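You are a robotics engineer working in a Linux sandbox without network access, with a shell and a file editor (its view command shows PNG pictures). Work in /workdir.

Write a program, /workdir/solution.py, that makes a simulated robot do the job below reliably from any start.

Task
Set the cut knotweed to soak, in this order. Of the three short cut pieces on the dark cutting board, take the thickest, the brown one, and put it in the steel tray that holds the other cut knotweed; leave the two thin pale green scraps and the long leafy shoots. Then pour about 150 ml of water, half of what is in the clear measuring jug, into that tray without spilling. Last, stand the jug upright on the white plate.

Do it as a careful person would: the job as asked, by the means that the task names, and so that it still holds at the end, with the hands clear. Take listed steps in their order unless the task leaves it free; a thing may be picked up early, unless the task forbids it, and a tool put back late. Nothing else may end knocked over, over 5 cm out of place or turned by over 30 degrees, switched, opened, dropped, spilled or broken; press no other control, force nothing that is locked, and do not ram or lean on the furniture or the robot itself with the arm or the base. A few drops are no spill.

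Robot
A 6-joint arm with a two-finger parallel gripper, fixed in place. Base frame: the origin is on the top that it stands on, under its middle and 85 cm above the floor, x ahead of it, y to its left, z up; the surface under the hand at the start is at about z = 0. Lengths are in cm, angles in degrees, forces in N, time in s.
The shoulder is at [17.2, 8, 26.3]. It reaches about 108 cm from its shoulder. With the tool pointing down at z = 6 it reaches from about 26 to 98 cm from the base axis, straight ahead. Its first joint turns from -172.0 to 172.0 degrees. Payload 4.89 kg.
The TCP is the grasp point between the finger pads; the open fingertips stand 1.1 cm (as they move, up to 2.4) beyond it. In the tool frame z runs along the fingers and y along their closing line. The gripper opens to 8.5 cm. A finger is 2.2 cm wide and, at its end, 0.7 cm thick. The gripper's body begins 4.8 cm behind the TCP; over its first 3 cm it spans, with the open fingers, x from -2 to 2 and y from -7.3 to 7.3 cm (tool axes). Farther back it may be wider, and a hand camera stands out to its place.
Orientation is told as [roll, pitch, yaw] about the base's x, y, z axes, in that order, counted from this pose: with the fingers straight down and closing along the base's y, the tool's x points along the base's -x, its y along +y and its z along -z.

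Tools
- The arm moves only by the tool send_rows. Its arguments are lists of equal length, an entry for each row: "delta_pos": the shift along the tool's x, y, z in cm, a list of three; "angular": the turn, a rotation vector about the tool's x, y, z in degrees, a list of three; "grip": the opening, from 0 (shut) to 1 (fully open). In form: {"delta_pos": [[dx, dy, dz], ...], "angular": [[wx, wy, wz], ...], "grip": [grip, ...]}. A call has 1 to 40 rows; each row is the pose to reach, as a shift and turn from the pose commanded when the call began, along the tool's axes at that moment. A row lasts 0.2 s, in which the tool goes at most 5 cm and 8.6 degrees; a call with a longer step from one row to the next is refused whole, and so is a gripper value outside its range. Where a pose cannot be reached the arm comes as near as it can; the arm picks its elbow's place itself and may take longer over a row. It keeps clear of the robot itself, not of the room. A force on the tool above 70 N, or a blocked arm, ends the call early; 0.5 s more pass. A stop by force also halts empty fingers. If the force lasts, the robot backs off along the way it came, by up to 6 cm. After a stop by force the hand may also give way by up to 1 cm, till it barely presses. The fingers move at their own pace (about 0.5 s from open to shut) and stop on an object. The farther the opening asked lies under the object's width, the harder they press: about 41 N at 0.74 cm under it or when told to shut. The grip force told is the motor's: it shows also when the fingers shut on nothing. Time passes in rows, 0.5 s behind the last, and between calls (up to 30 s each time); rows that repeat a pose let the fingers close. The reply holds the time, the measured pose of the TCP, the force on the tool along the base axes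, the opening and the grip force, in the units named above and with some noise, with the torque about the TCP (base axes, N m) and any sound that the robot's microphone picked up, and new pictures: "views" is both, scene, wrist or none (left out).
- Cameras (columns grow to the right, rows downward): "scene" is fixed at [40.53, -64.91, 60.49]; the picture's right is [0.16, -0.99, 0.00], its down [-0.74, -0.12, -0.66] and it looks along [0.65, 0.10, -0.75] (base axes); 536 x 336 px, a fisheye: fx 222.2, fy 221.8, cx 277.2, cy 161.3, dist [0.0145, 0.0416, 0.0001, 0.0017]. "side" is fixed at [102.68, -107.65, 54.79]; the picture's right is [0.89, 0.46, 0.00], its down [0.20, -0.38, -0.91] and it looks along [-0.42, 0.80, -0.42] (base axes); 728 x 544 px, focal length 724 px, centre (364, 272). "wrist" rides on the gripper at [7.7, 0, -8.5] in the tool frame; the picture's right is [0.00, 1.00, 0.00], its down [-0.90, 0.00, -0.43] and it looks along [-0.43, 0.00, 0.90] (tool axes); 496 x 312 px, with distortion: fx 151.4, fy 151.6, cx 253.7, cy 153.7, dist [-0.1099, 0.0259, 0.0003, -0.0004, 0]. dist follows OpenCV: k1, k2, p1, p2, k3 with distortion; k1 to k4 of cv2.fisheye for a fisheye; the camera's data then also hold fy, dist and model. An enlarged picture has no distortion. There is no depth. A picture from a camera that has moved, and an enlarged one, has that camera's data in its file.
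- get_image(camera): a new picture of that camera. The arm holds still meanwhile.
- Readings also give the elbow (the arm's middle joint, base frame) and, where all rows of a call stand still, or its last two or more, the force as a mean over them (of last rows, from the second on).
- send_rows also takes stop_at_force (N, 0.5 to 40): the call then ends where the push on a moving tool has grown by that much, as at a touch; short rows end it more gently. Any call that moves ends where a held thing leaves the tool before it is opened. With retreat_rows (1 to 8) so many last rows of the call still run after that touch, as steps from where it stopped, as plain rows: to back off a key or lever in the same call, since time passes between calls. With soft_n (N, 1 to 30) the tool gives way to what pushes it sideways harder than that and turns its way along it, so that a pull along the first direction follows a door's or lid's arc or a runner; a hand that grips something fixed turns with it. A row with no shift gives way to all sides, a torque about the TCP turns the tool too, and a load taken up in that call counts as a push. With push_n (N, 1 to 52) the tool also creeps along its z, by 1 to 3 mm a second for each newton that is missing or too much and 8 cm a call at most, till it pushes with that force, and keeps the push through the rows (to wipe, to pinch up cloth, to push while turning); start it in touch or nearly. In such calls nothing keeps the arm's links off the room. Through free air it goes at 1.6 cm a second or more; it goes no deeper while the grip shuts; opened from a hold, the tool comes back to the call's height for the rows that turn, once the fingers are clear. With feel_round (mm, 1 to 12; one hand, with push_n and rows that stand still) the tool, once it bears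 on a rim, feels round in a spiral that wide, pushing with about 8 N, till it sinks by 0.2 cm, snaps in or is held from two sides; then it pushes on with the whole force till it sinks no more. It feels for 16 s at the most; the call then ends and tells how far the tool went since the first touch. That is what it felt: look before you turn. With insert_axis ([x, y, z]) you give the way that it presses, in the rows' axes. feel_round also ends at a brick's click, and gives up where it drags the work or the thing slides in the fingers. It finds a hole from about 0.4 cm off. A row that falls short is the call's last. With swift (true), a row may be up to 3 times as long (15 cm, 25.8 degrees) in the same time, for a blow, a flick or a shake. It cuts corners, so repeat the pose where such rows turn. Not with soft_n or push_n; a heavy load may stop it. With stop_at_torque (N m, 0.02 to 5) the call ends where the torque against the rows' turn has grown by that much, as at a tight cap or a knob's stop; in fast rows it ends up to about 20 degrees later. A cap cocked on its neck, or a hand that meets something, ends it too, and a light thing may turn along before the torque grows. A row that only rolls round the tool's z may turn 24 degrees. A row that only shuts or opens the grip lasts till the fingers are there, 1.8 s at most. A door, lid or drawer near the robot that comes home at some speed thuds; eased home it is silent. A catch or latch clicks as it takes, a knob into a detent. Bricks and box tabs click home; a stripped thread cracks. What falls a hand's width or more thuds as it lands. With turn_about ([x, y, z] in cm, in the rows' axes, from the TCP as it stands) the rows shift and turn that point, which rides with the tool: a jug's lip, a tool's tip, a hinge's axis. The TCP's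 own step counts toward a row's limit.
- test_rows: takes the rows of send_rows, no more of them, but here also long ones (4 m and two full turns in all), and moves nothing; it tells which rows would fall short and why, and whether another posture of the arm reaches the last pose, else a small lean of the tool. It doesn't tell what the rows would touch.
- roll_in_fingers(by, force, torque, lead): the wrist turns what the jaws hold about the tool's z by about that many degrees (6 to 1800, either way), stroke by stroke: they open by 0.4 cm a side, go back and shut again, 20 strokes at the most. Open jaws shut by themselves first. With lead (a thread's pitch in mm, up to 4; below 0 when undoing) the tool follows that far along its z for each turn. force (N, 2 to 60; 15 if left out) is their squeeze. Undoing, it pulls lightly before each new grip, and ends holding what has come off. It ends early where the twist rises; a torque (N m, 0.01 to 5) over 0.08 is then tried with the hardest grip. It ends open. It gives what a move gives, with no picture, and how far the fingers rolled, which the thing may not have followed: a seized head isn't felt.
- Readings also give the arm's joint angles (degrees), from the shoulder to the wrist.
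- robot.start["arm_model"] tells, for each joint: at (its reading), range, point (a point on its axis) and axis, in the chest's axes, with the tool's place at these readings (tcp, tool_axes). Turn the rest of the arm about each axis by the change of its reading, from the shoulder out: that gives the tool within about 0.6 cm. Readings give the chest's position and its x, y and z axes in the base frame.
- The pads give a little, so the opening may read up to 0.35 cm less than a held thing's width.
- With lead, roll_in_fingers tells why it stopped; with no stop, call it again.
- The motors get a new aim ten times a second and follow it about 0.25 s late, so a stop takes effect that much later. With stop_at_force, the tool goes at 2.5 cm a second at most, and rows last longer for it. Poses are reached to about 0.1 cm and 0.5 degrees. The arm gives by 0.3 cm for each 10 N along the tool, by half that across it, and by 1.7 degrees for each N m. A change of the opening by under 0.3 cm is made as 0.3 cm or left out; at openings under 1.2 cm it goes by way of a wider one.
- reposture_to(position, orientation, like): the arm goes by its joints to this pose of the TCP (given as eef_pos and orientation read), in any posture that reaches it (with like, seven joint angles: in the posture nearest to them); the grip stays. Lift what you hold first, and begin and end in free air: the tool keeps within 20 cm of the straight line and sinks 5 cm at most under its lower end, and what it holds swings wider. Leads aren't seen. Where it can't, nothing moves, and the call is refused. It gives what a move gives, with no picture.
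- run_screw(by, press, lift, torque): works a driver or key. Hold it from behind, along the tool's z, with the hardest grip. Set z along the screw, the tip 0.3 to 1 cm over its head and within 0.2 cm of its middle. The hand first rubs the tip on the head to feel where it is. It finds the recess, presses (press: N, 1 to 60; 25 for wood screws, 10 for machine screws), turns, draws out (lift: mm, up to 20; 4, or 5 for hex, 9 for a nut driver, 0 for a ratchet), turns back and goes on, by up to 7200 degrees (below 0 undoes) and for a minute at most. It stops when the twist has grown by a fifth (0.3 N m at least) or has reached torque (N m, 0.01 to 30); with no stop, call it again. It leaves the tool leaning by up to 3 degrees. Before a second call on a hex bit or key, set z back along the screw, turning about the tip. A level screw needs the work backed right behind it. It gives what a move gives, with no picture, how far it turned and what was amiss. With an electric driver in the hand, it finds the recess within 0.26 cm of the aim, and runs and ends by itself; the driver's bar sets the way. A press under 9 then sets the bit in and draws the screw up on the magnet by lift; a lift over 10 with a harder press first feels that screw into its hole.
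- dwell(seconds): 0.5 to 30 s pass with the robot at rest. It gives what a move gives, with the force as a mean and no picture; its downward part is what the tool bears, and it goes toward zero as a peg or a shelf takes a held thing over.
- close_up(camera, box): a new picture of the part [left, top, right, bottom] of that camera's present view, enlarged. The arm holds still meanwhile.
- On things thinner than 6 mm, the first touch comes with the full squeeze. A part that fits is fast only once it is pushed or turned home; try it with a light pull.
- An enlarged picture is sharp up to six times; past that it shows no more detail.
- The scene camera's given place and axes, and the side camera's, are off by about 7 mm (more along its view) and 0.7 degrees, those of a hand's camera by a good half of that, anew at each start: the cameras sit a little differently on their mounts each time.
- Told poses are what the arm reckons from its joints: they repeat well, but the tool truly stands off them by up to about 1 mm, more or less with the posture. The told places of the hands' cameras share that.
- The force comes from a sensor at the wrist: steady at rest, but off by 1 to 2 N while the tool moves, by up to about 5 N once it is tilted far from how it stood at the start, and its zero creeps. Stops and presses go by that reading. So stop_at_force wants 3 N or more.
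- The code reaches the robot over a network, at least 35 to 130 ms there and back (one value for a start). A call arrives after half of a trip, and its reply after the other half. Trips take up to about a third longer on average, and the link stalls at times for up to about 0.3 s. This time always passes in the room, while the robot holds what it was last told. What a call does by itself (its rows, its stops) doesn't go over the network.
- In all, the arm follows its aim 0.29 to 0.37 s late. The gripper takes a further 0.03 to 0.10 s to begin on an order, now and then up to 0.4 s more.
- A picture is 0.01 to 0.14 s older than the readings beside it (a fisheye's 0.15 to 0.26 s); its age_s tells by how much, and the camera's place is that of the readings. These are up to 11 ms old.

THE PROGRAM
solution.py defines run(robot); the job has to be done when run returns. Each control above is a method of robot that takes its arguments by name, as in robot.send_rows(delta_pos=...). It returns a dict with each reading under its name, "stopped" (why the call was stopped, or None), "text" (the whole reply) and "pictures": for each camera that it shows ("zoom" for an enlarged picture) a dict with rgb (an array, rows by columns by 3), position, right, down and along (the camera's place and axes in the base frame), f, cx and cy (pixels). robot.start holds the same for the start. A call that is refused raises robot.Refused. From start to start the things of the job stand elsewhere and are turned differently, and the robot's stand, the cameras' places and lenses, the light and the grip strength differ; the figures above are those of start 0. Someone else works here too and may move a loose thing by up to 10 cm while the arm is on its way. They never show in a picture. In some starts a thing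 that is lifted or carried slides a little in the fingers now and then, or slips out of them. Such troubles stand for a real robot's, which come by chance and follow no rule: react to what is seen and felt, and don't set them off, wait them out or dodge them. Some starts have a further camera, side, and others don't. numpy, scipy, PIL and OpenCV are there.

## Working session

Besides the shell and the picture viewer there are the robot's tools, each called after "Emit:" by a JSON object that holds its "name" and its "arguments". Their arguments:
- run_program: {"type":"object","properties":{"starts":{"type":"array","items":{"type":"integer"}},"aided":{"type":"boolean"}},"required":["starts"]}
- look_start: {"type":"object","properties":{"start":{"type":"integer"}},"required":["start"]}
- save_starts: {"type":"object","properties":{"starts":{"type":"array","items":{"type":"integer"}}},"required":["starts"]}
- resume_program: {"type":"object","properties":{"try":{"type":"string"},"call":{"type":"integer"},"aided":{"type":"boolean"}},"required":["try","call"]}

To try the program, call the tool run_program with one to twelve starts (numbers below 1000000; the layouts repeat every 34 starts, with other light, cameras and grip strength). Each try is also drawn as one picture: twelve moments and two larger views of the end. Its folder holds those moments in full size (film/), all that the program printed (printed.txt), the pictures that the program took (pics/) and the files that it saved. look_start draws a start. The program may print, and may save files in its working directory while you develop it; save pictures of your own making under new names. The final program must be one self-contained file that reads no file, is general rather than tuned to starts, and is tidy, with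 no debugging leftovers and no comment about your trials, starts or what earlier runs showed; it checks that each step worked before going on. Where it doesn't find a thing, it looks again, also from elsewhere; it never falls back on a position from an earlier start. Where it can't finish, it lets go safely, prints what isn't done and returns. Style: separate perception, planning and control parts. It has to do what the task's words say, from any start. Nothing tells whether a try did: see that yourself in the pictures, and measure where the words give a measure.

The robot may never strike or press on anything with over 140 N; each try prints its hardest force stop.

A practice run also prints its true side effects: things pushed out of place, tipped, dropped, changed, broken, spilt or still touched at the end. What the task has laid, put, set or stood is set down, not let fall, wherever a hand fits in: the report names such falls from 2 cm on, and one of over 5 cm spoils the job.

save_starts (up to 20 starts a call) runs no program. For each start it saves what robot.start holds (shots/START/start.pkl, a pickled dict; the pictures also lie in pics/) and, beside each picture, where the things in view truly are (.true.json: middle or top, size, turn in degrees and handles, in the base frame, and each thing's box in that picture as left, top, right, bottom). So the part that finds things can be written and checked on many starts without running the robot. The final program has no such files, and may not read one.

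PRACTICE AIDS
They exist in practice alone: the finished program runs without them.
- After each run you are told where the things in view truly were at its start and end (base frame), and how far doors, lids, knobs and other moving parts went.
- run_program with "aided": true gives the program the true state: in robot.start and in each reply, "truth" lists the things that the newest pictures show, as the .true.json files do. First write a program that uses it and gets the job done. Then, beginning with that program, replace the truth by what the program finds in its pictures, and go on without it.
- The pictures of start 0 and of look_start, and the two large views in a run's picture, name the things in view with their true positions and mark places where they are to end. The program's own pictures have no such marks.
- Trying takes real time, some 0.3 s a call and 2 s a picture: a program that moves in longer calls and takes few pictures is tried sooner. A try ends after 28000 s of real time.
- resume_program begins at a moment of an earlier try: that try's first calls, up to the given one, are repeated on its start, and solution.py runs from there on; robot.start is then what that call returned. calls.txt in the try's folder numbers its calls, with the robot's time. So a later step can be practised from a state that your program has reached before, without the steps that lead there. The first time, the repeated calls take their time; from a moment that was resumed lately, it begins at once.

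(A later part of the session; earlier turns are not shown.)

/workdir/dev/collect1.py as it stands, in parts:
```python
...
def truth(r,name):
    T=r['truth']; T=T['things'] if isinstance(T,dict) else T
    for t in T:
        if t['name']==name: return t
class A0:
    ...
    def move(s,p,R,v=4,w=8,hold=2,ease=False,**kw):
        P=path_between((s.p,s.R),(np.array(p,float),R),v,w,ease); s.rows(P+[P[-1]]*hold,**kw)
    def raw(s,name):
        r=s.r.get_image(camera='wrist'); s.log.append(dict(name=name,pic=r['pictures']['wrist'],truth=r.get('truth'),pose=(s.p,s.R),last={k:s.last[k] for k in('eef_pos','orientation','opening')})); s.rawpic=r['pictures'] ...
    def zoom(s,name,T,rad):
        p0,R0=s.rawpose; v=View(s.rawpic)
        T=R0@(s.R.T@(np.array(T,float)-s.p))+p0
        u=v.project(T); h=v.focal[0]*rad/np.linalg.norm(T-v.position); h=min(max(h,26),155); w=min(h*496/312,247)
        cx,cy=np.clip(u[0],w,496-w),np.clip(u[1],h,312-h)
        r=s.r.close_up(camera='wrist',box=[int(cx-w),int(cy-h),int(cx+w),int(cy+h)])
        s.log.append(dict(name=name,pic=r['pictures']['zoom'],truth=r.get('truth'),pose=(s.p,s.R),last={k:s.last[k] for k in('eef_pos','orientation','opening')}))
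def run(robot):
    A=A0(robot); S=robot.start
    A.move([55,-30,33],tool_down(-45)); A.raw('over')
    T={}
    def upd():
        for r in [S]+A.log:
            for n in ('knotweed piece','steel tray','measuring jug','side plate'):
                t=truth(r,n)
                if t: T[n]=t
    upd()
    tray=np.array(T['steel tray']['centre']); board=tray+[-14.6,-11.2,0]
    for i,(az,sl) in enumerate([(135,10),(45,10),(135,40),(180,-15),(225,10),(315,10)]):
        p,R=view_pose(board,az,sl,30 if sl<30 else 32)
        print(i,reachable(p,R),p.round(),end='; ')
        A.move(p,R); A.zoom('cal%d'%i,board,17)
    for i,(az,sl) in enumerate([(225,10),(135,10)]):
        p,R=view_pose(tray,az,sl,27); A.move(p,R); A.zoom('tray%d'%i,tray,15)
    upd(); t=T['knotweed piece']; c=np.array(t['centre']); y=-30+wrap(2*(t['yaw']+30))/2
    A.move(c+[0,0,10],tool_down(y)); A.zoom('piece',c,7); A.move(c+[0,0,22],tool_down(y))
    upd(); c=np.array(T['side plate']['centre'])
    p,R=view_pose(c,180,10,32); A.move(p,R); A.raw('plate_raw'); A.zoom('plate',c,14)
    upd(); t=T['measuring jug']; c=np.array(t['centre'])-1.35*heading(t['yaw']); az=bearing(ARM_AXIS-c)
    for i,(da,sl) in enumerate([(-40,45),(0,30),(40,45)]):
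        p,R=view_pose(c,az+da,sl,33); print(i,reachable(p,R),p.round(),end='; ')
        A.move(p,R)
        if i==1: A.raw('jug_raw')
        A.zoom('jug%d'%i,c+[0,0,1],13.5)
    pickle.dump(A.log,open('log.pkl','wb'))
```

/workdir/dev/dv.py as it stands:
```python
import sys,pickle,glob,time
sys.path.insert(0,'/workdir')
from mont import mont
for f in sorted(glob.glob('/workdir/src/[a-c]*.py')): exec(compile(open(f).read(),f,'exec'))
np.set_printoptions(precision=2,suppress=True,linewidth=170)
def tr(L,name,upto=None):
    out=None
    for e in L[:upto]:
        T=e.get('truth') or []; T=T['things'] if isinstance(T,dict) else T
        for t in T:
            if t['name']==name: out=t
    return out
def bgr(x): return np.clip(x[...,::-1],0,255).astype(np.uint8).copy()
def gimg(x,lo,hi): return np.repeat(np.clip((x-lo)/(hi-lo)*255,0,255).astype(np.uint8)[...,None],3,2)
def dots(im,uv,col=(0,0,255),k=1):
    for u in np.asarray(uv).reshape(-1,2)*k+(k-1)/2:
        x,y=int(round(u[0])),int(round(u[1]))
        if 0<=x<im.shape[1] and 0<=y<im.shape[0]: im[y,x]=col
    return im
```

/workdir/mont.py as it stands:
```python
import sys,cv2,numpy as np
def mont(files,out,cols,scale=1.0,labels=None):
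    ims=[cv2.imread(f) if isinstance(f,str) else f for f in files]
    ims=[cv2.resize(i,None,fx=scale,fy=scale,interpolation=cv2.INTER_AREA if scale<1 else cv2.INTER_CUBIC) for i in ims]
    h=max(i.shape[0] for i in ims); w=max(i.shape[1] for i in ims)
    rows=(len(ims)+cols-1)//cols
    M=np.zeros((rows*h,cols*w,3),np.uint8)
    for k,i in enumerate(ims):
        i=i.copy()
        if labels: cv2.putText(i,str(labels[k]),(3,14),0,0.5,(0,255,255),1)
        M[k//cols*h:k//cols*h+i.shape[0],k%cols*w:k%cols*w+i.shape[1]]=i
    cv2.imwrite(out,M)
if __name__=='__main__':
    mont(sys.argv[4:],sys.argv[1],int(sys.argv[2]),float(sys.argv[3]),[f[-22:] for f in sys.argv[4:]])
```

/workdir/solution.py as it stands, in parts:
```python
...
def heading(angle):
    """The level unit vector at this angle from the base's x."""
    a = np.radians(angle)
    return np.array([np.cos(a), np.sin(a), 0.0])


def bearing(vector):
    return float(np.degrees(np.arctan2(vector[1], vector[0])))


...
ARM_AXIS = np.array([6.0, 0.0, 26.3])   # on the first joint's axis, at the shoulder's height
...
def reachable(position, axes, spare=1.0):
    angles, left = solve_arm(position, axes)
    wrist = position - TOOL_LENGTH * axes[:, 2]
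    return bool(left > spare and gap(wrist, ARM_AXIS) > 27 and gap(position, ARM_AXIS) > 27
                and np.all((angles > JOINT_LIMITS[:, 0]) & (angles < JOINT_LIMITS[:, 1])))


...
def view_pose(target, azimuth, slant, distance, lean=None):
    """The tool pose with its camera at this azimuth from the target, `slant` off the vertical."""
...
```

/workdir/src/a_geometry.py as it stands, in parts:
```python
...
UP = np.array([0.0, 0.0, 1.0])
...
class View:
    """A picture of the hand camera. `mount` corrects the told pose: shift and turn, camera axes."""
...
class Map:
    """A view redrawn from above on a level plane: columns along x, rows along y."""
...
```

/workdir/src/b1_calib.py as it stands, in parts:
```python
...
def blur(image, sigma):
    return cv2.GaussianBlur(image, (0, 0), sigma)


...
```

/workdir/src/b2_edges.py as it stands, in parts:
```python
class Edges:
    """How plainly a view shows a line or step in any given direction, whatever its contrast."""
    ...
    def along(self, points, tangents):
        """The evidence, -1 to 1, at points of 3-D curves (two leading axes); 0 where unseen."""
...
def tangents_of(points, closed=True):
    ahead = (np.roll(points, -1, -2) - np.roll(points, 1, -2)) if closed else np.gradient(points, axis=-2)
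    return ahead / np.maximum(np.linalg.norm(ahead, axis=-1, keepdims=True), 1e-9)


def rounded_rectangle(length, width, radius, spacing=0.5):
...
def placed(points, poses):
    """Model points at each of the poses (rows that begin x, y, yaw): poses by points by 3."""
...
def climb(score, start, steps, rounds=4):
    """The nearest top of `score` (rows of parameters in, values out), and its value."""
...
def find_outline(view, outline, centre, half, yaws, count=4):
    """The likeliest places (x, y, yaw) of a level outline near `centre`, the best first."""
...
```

View /workdir/v/a.png

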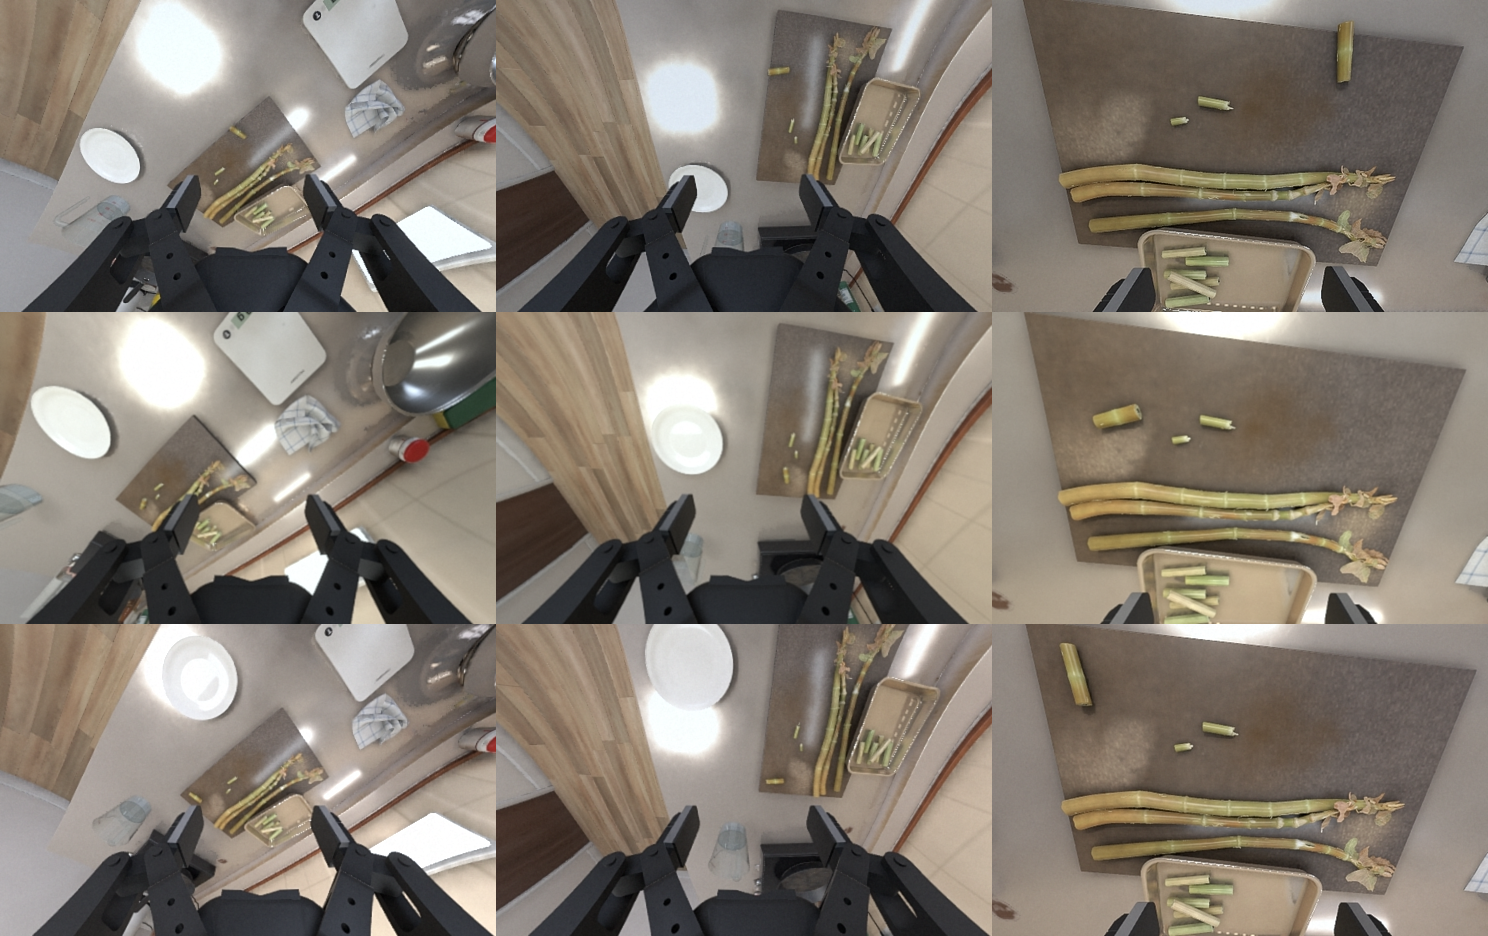

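```bash
cd /workdir; ls runs/008_start17 runs/008_start17/pics; cat > /tmp/a.py <<'E'
exec(open('/workdir/dev/dv.py').read())
ims=[]
for n in ('a','b','f','g','iw66','l'):
    P=pickle.load(open(f'/workdir/runs/008_start17/{n}.pkl','rb'))
    print(P.keys())
    ims.append(bgr(P['rgb'] if 'rgb' in P else P['pictures']['wrist']['rgb']))
mont(ims,'/workdir/v/a.png',2,1.6)
E
python3 /tmp/a.py; cat runs/008_start17/printed.txt | cut -c1-250
```

```text
runs/008_start17:
a.pkl
b.pkl
c.pkl
calls.txt
d.pkl
e.pkl
f.pkl
film
film.png
g.pkl
g2.pkl
h.pkl
hw.pkl
i60.pkl
i66.pkl
i72.pkl
iw60.pkl
iw66.pkl
iw72.pkl
k.pkl
l.pkl
m.pkl
n.pkl
pics
printed.txt
solution.py

runs/008_start17/pics:
000_scene.json
000_scene.png
000_side.json
000_side.png
000_wrist.json
000_wrist.png
002_wrist.json
002_wrist.png
008_wrist.json
008_wrist.png
011_side.json
011_side.png
014_side.json
014_side.png
018_side.json
018_side.png
019_wrist.json
019_wrist.png
022_wrist.json
022_wrist.png
024_side.json
024_side.png
028_side.json
028_side.png
029_wrist.json
029_wrist.png
046_side.json
046_side.png
047_wrist.json
047_wrist.png
060_side.json
060_side.png
061_wrist.json
061_wrist.png
074_side.json
074_side.png
075_wrist.json
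075_wrist.png
082_side.json
082_side.png
085_wrist.json
085_wrist.png
092_side.json
092_side.png
094_zoom.json
094_zoom.png
dict_keys(['stopped', 'text', 'taken', 'truth', 'pictures'])
dict_keys(['stopped', 'text', 'taken', 'truth', 'pictures'])
dict_keys(['stopped', 'text', 'taken', 'truth', 'pictures'])
dict_keys(['stopped', 'text', 'taken', 'truth', 'pictures'])
dict_keys(['stopped', 'text', 'taken', 'truth', 'pictures'])
dict_keys(['stopped', 'text', 'taken', 'truth', 'pictures'])
[-58.0, 49.7, 0.0, 44.3, 93.2, 87.3, -15.1]
empty ([-0.01, -0.36, 0.28], [0.06, 0.01, 0.01])
{'time_s': 15.6, 'eef_pos': [61.43, -61.21, 10.8], 'orientation': [2.6, 0.0, -42.9], 'ft_force': [-0.2, -0.6, 0.6], 'torque': [-0.18, 0.09, 0.01], 'opening': 5.08, 'grip_force': 19.8, 'stopped': None}
c 1 -133.0 handle in tool [ 0.  -2.1  2.8] centre [0.  6.  3.8] 5.08 19.8 [2.6, 0.0, -42.9]
{'time_s': 17.8, 'eef_pos': [61.34, -61.22, 13.72], 'orientation': [3.0, 0.2, -42.9], 'ft_force': [-0.2, 0.1, -5.2], 'torque': [-0.27, 0.2, -0.02], 'opening': 5.08, 'grip_force': 19.7, 'stopped': None}
d 2 -133.0 handle in tool [-0.  -2.   2.8] centre [-0.   6.   3.7] 5.08 19.7 [3.0, 0.2, -42.9]
full ([-0.15, 0.07, -4.64], [-0.26, 0.22, 0.0])
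e 2 -133.0 handle in tool [-0.  -2.   2.8] centre [-0.   6.   3.7] 5.08 19.8 [3.0, 0.2, -42.9]
[-19.6, 55.2, 0.0, 41.4, 94.1, 88.3, -59.6]
0 ([-0.17, 0.02, -4.05], [-0.25, -0.24, 0.01])
g2 1 -50.0 handle in tool [ 0.  -2.   3.3] centre [0.  6.1 4.2] 4.88 20.9 [3.1, -0.1, 39.9]
45 ([-0.31, -0.1, -5.34], [-0.06, -0.18, -0.02])
h 43 -50.0 handle in tool [-0.  -1.9  3.3] centre [-0.   6.1  4.2] 4.88 20.0 [-41.6, -0.1, 40.1]
52 [[0.23, 0.23, -5.79], [0.23, 0.23, -5.78]] [-48.9, -0.1, 39.8]
56 [[0.03, 0.4, -5.6], [0.05, 0.39, -5.66]] [-53.1, 0.0, 40.0]
58 [[0.02, 0.47, -6.15], [0.01, 0.47, -6.13]] [-55.1, 0.1, 39.9]
60 [[0.23, 0.24, -5.87], [0.24, 0.25, -5.86]] [-57.0, 0.1, 40.0]
i60 59 -50.0 handle in tool [-0.  -1.9  3.3] centre [-0.   6.   4.3] 4.88 20.7 [-57.0, 0.1, 40.0]
62 [[-0.17, 0.36, -5.68], [-0.17, 0.36, -5.56]] [-59.0, -0.2, 40.0]
64 [[-0.05, 0.33, -5.62], [-0.03, 0.32, -5.51]] [-60.8, -0.1, 40.0]
66 [[-0.16, 0.28, -5.3], [-0.13, 0.25, -5.12]] [-63.0, 0.0, 40.1]
i66 65 -49.0 handle in tool [-0.1 -2.   3.3] centre [0.  6.1 4.2] 4.88 20.9 [-63.0, 0.0, 40.1]
68 [[-0.04, 0.16, -4.62], [-0.04, 0.07, -4.51]] [-64.8, 0.1, 40.1]
70 [[0.04, 0.96, -4.65], [0.03, 0.95, -4.55]] [-66.9, -0.1, 40.1]
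72 [[-0.13, 0.42, -4.33], [-0.15, 0.47, -4.21]] [-69.0, 0.1, 40.1]
i72 71 -49.0 handle in tool [-0.1 -2.   3.2] centre [-0.1  6.1  4.2] 4.88 20.9 [-69.0, 0.1, 40.1]
45 ([-0.02, -0.02, -3.36], [-0.07, -0.09, -0.08])
0 ([-0.53, -0.42, -2.72], [-0.1, -0.22, -0.01])
k 1 -50.0 handle in tool [-0.1 -2.   3.3] centre [0.  6.  4.3] 4.88 20.6 [2.9, 0.2, 39.9]
STOPPED stopped in row 7: the force on the tool changed by as much as was asked; the commanded pose now lies on the row's line, as far along as the tool got
{'time_s': 118.5, 'eef_pos': [27.38, -38.79, 12.3], 'orientation': [3.0, -0.1, -43.0], 'ft_force': [-0.1, -0.4, -2.2], 'torque': [-0.12, 0.15, 0.01], 'opening': 4.88, 'grip_force': 20.0, 'stopped': "stopped in row 7: the force on the tool changed by 
([-0.17, -0.44, -2.27], [-0.1, 0.15, 0.02])
m 0 -131.0 handle in tool [-0.4 -2.8 18.6] centre [ 0.   5.1 19.7] 6.45 0.1 [3.0, -0.1, -43.0]
empty ([0.11, -0.42, -0.08], [0.05, 0.01, -0.02])
```

View /workdir/v/a.png

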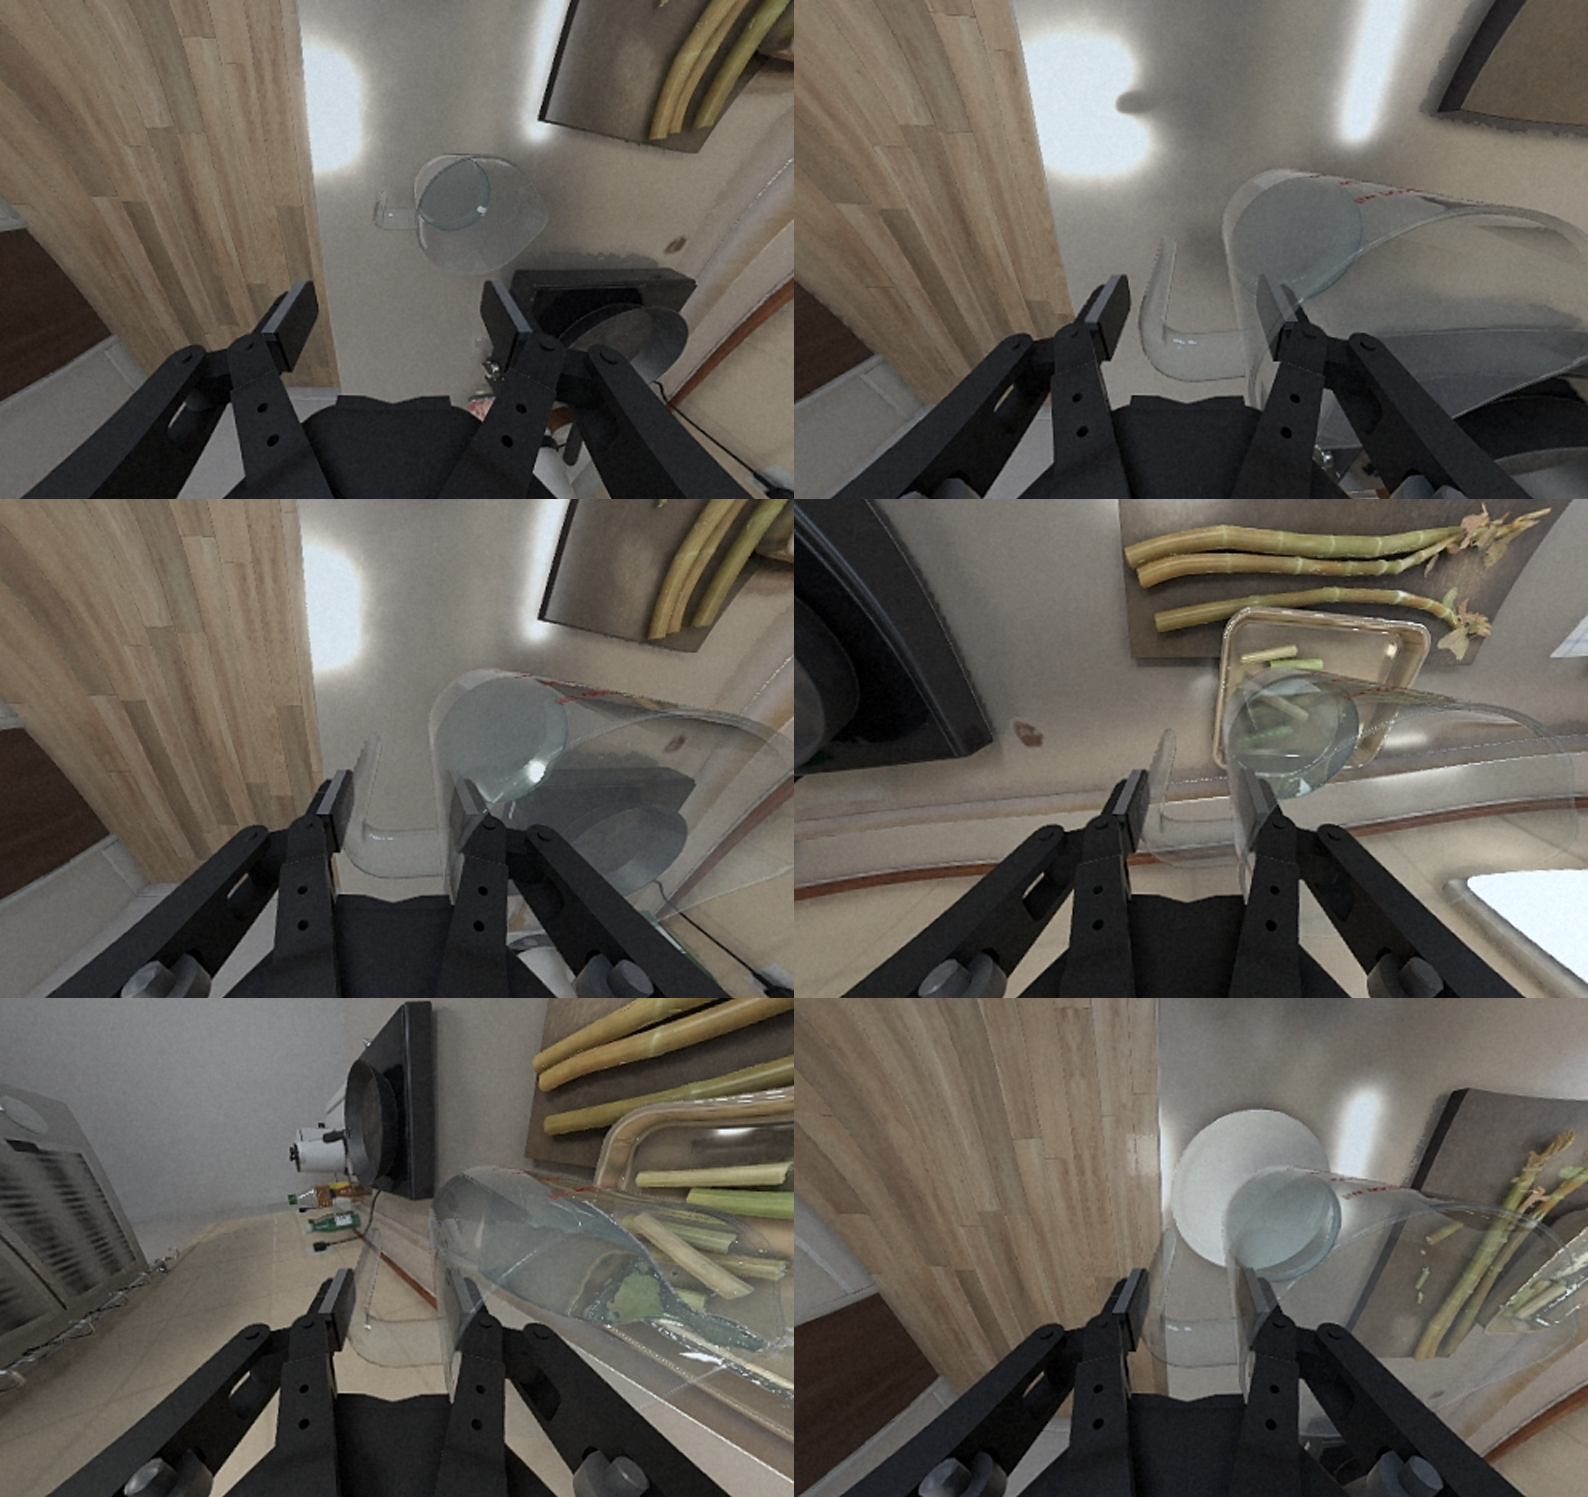

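```bash
cd /workdir; cat > /tmp/a.py <<'E'
exec(open('/workdir/dev/dv.py').read())
import json
print(json.dumps(json.load(open(glob.glob('/workdir/shots/2/pics/*wrist*.true.json')[0])))[:2500])
B=rounded_rectangle(44,27,0.3)+1.9*UP
for s in range(34):
    S=pickle.load(open(f'/workdir/shots/{s}/start.pkl','rb'))
    v=View(S['pictures']['wrist'])
    t0=time.time()
    c=find_outline(v,B,[55,-10],55,np.arange(-90,90,2.0))
    e=Edges(v)
    sc=lambda T:e.along(placed(B,T),placed(tangents_of(B),T*[0,0,1])).mean(1)
    r=[climb(sc,x,[.4,.4,1]) for x in c]
    print(s,[(p.round(1).tolist(),round(q,2)) for p,q in r[:3]],round(time.time()-t0,2))
E
python3 /tmp/a.py
```

```text
{"time_s": 0.0, "things": [{"name": "knotweed piece", "centre": [52.9, -17.7, 2.6], "size": [4.9, 1.4, 1.4], "yaw": 53.0, "tilt": 0, "foot_top_z": [1.9, 3.4], "box": [230, 125, 246, 139]}, {"name": "steel tray", "centre": [82.6, -6.6, 2.6], "size": [23.6, 19.7, 2.8], "yaw": -52.0, "tilt": 8, "foot_top_z": [-0.3, 5.5], "box": [234, 183, 310, 236]}, {"name": "measuring jug", "centre": [81.8, -69.4, 7.3], "size": [17.3, 12.0, 14.5], "yaw": -130.0, "tilt": 0, "foot_top_z": [0.0, 14.5], "handles": [[76.6, -75.5, 8.0]], "box": [52, 194, 133, 249]}, {"name": "side plate", "centre": [60.8, -59.9, 1.0], "size": [20.0, 19.7, 2.0], "yaw": 36.0, "tilt": 0, "foot_top_z": [0.0, 2.0], "box": [80, 127, 140, 183]}, {"name": "leafy tip of the stout knotweed shoot", "centre": [58.7, -4.5, 2.8], "size": [6.3, 4.2, 1.8], "yaw": 134.0, "tilt": 0, "foot_top_z": [1.9, 3.7], "box": [273, 143, 293, 157]}, {"name": "leafy tip of the slender knotweed shoot", "centre": [62.7, -8.2, 3.4], "size": [5.2, 3.9, 2.5], "yaw": 159.0, "tilt": 0, "foot_top_z": [2.2, 4.7], "box": [265, 158, 278, 172]}, {"name": "sixth length of the stout knotweed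 shoot", "centre": [62.0, -8.9, 2.6], "size": [5.3, 1.5, 1.5], "yaw": 136.0, "tilt": 0, "foot_top_z": [1.9, 3.4], "box": [261, 155, 277, 169]}, {"name": "fifth length of the stout knotweed shoot", "centre": [65.6, -12.2, 2.7], "size": [4.4, 1.6, 1.6], "yaw": 140.0, "tilt": 0, "foot_top_z": [1.9, 3.5], "box": [252, 166, 264, 179]}, {"name": "sixth length of the slender knotweed shoot", "centre": [65.8, -10.0, 2.6], "size": [2.2, 1.0, 1.4], "yaw": 152.0, "tilt": 0, "foot_top_z": [1.9, 3.3]}, {"name": "fifth length of the split knotweed shoot", "centre": [65.1, -2.9, 2.4], "size": [2.8, 1.2, 1.1], "yaw": 113.0, "tilt": 0, "foot_top_z": [1.9, 3.0], "box": [283, 167, 293, 174]}, {"name": "fourth length of the split knotweed shoot", "centre": [66.9, -5.9, 2.5], "size": [4.3, 1.2, 1.3], "yaw": 123.0, "tilt": 0, "foot_top_z": [1.9, 3.2], "box": [271, 170, 284, 180]}, {"name": "thin knotweed offcut", "centre": [65.3, -23.9, 2.3], "size": [3.9, 1.0, 0.9], "yaw": 126.0, "tilt": 1, "foot_top_z": [1.9, 2.8]}, {"name": "fourth length of the stout knotweed shoot", "centre": [69.0, -15.3, 2.8], "size": [4.9, 1.9, 1.8], "yaw": 133.0, "tilt": 0, "foot_top_z": [1.9, 3.7], "box": [240, 176, 255, 188]}, {"name": "fourth length of the slender knotweed shoot", "centre": [69.6, -13.4, 2.5], "size": [3.7, 1.2, 1.2], "yaw": 135.0, "tilt": 0, "foot_top_z": [1.9, 3.1], "box": [248,
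0 [([60.3, -11.7, -50.8], 0.61), ([52.0, -18.8, -47.8], 0.27), ([52.8, -17.7, -52.1], 0.27)] 0.65
1 [([63.7, -15.0, -50.4], 0.55), ([55.8, -21.7, -49.0], 0.27), ([64.8, -3.1, 39.9], 0.27)] 0.62
2 [([65.4, -19.8, -50.9], 0.27), ([78.6, -8.3, -47.5], 0.27), ([63.1, -21.9, -49.2], 0.25)] 0.61
3 [([64.4, -13.8, -50.1], 0.48), ([55.0, -4.4, -60.8], 0.19), ([58.4, -51.6, -56.1], 0.17)] 0.57
4 [([67.0, -18.3, -50.8], 0.5), ([59.2, -24.8, -49.6], 0.3), ([44.9, -33.9, -51.0], 0.29)] 0.62
5 [([63.9, -14.8, -51.0], 0.41), ([58.8, -19.8, -55.1], 0.24), ([76.4, -2.5, -45.2], 0.32)] 0.59
6 [([60.0, -11.7, -51.4], 0.51), ([61.2, 0.1, 39.4], 0.3), ([52.8, -2.6, -52.1], 0.3)] 0.6
7 [([60.6, -11.0, -50.5], 0.46), ([52.3, -18.3, -48.2], 0.3), ([68.6, 3.9, -26.9], 0.2)] 0.62
8 [([60.0, -11.2, -50.9], 0.61), ([51.6, -18.0, -51.9], 0.3), ([54.1, -4.0, -50.6], 0.31)] 0.58
9 [([67.7, -17.7, -50.8], 0.45), ([58.6, 17.3, -45.2], 0.27), ([68.8, -5.6, 39.4], 0.34)] 0.59
10 [([63.4, -14.1, -49.9], 0.43), ([73.3, -4.4, -41.6], 0.22), ([59.6, -17.3, -49.2], 0.25)] 0.61
11 [([64.0, -14.2, -51.5], 0.59), ([55.9, -21.0, -49.4], 0.27), ([67.8, -11.0, -50.2], 0.31)] 0.57
12 [([64.2, -14.2, -50.6], 0.43), ([40.6, -28.0, -50.8], 0.33), ([38.2, -33.2, -45.4], 0.32)] 0.58
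13 [([31.2, -31.0, -45.6], 0.29), ([40.7, -40.7, -45.1], 0.24), ([60.7, -11.9, -50.6], 0.22)] 0.54
14 [([67.8, -17.5, -50.8], 0.44), ([59.8, -24.5, -48.8], 0.3), ([49.1, 23.4, -53.0], 0.26)] 0.59
15 [([67.6, -17.7, -50.2], 0.44), ([48.9, 23.5, -51.6], 0.22), ([68.6, -5.6, 40.1], 0.32)] 0.59
16 [([64.0, -13.8, -50.1], 0.48), ([60.1, -17.0, -49.4], 0.25), ([75.3, -3.6, -46.1], 0.25)] 0.58
17 [([64.4, -14.8, -50.1], 0.54), ([60.2, -18.3, -49.6], 0.31), ([55.6, -22.0, -50.0], 0.27)] 0.57
18 [([60.0, -12.0, -51.5], 0.52), ([38.5, -28.6, -50.9], 0.34), ([53.1, -3.0, -52.4], 0.31)] 0.58
19 [([39.7, -39.4, -45.2], 0.34), ([31.2, -31.0, -45.1], 0.26), ([60.6, -12.2, -50.1], 0.24)] 0.57
20 [([67.5, -18.1, -50.6], 0.52), ([71.7, -14.6, -50.4], 0.25), ([57.5, -26.8, -47.0], 0.17)] 0.59
21 [([67.5, -17.7, -50.4], 0.49), ([72.4, 0.4, -51.9], 0.2), ([59.6, -8.2, -50.0], 0.28)] 0.56
22 [([57.2, -7.8, -51.0], 0.46), ([48.7, 26.1, -45.6], 0.32), ([66.3, -5.4, 39.5], 0.3)] 0.57
23 [([67.6, -17.9, -50.2], 0.5), ([80.1, -6.1, -44.4], 0.35), ([58.2, -26.4, -46.0], 0.3)] 0.58
24 [([64.6, -13.9, -50.0], 0.47), ([55.3, -22.0, -48.2], 0.31), ([76.8, -2.4, -44.1], 0.34)] 0.56
25 [([66.8, -19.2, -51.2], 0.41), ([58.2, -26.7, -48.0], 0.27), ([78.5, -9.0, -47.6], 0.26)] 0.58
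26 [([63.8, -14.6, -50.4], 0.42), ([59.4, -18.2, -53.0], 0.26), ([40.7, -36.8, -45.4], 0.34)] 0.57
27 [([63.8, -14.1, -50.1], 0.46), ([54.8, -22.4, -45.2], 0.34), ([76.4, -2.4, -44.5], 0.34)] 0.58
28 [([28.2, -28.2, -43.9], 0.3), ([2.2, 2.8, -90.2], 0.34), ([2.3, 5.6, 89.8], 0.31)] 0.58
29 [([67.1, -17.9, -50.6], 0.55), ([62.6, -21.5, -52.2], 0.33), ([71.9, -13.6, -48.2], 0.29)] 0.58
30 [([64.2, -14.4, -50.6], 0.53), ([58.2, -19.2, -51.9], 0.31), ([74.9, -4.6, -45.5], 0.24)] 0.58
31 [([2.0, 2.9, -89.8], 0.39), ([28.9, 7.8, -89.6], 0.34), ([26.7, -26.1, -43.8], 0.29)] 0.6
32 [([63.3, -15.3, -50.9], 0.52), ([42.6, -33.0, -51.0], 0.34), ([59.0, -18.7, -51.8], 0.33)] 0.6
33 [([68.1, -17.7, -50.2], 0.49), ([58.6, -25.8, -46.8], 0.2), ([58.7, 17.1, -44.0], 0.27)] 0.57
```

```bash
cd /workdir; cat > /tmp/a.py <<'E'
exec(open('/workdir/dev/dv.py').read())
ims=[]
for s in (2,13,19,28,31,0):
    S=pickle.load(open(f'/workdir/shots/{s}/start.pkl','rb'))
    v=View(S['pictures']['wrist'])
    m=Map(v,[60,-20],50,2.5,3.0)
    L=np.log(blur(m.rgb,0.8)+6)
    y=L[...,1]-L[...,2]
    y2=y-cv2.medianBlur(np.clip(y*200+100,0,255).astype(np.uint8),31).astype(np.float32)/200+0.5
    ims+=[bgr(m.rgb),gimg(y2*m.seen,0,0.6)]
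mont(ims,'/workdir/v/a.png',4,1.0)
E
python3 /tmp/a.py
```

```text
(no output)
```

View /workdir/v/a.png

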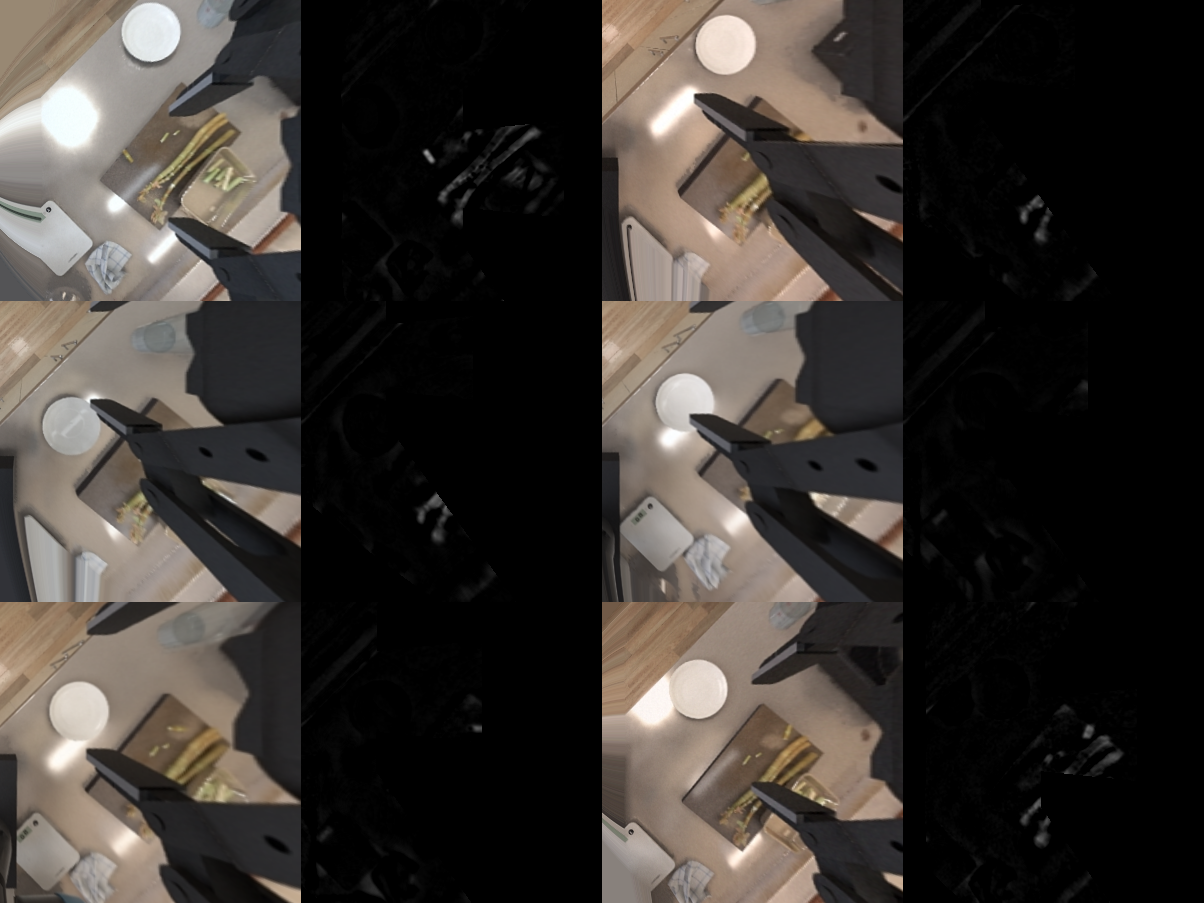

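```bash
cd /workdir; python3 - <<'E'
s=open('dev/collect1.py').read()
s=s[:s.index('def run(robot):')]
s+='''def run(robot):
    A=A0(robot); S=robot.start
    A.move(*view_pose(62*heading(-15),225,15,42)); A.raw('over')
    T={}
    def upd():
        for r in [S]+A.log:
            for n in ('knotweed piece','steel tray','measuring jug','side plate'):
                t=truth(r,n)
                if t: T[n]=t
    upd()
    tray=np.array(T['steel tray']['centre']); board=tray+[-14.6,-11.2,0]; board[2]=1.9
    f=219
    def shot(n,tg,az,sl,d,rad):
        p,R=view_pose(tg,az,sl,d)
        if not reachable(p,R): print(n,'unreachable',p.round())
        A.move(p,R)
        A.zoom(n,tg,rad) if rad else A.raw(n)
    shot('cal0',board,f,10,32,19)
    shot('cal1',board,f-90,35,32,17)
    shot('cal2',tray,f-90,15,27,15)
    shot('cal3',tray,f,15,27,15)
    shot('cal4',board,f-180,10,30,17)
    al=heading(f+90); fr=heading(f)
    for i,k in enumerate((5,35)):
        shot('strip%d'%i,board+28*fr+k*al-1.9*UP,f,15,42,0)
    upd(); c=np.array(T['side plate']['centre']); az=bearing(ARM_AXIS-c)
    shot('plate',c,az,15,32,15)
    upd(); t=T['measuring jug']; c=np.array(t['centre'])-1.35*heading(t['yaw']); az=bearing(ARM_AXIS-c)
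    for i,(da,sl) in enumerate([(-40,45),(40,45),(0,30)]):
        shot('jug%d'%i,c+[0,0,1],az+da,sl,33,13.5)
    pickle.dump(A.log,open('log.pkl','wb'))
'''
open('dev/collect2.py','w').write(s)
E
cat src/*.py dev/collect2.py > solution.py
```

```text
(no output)
```

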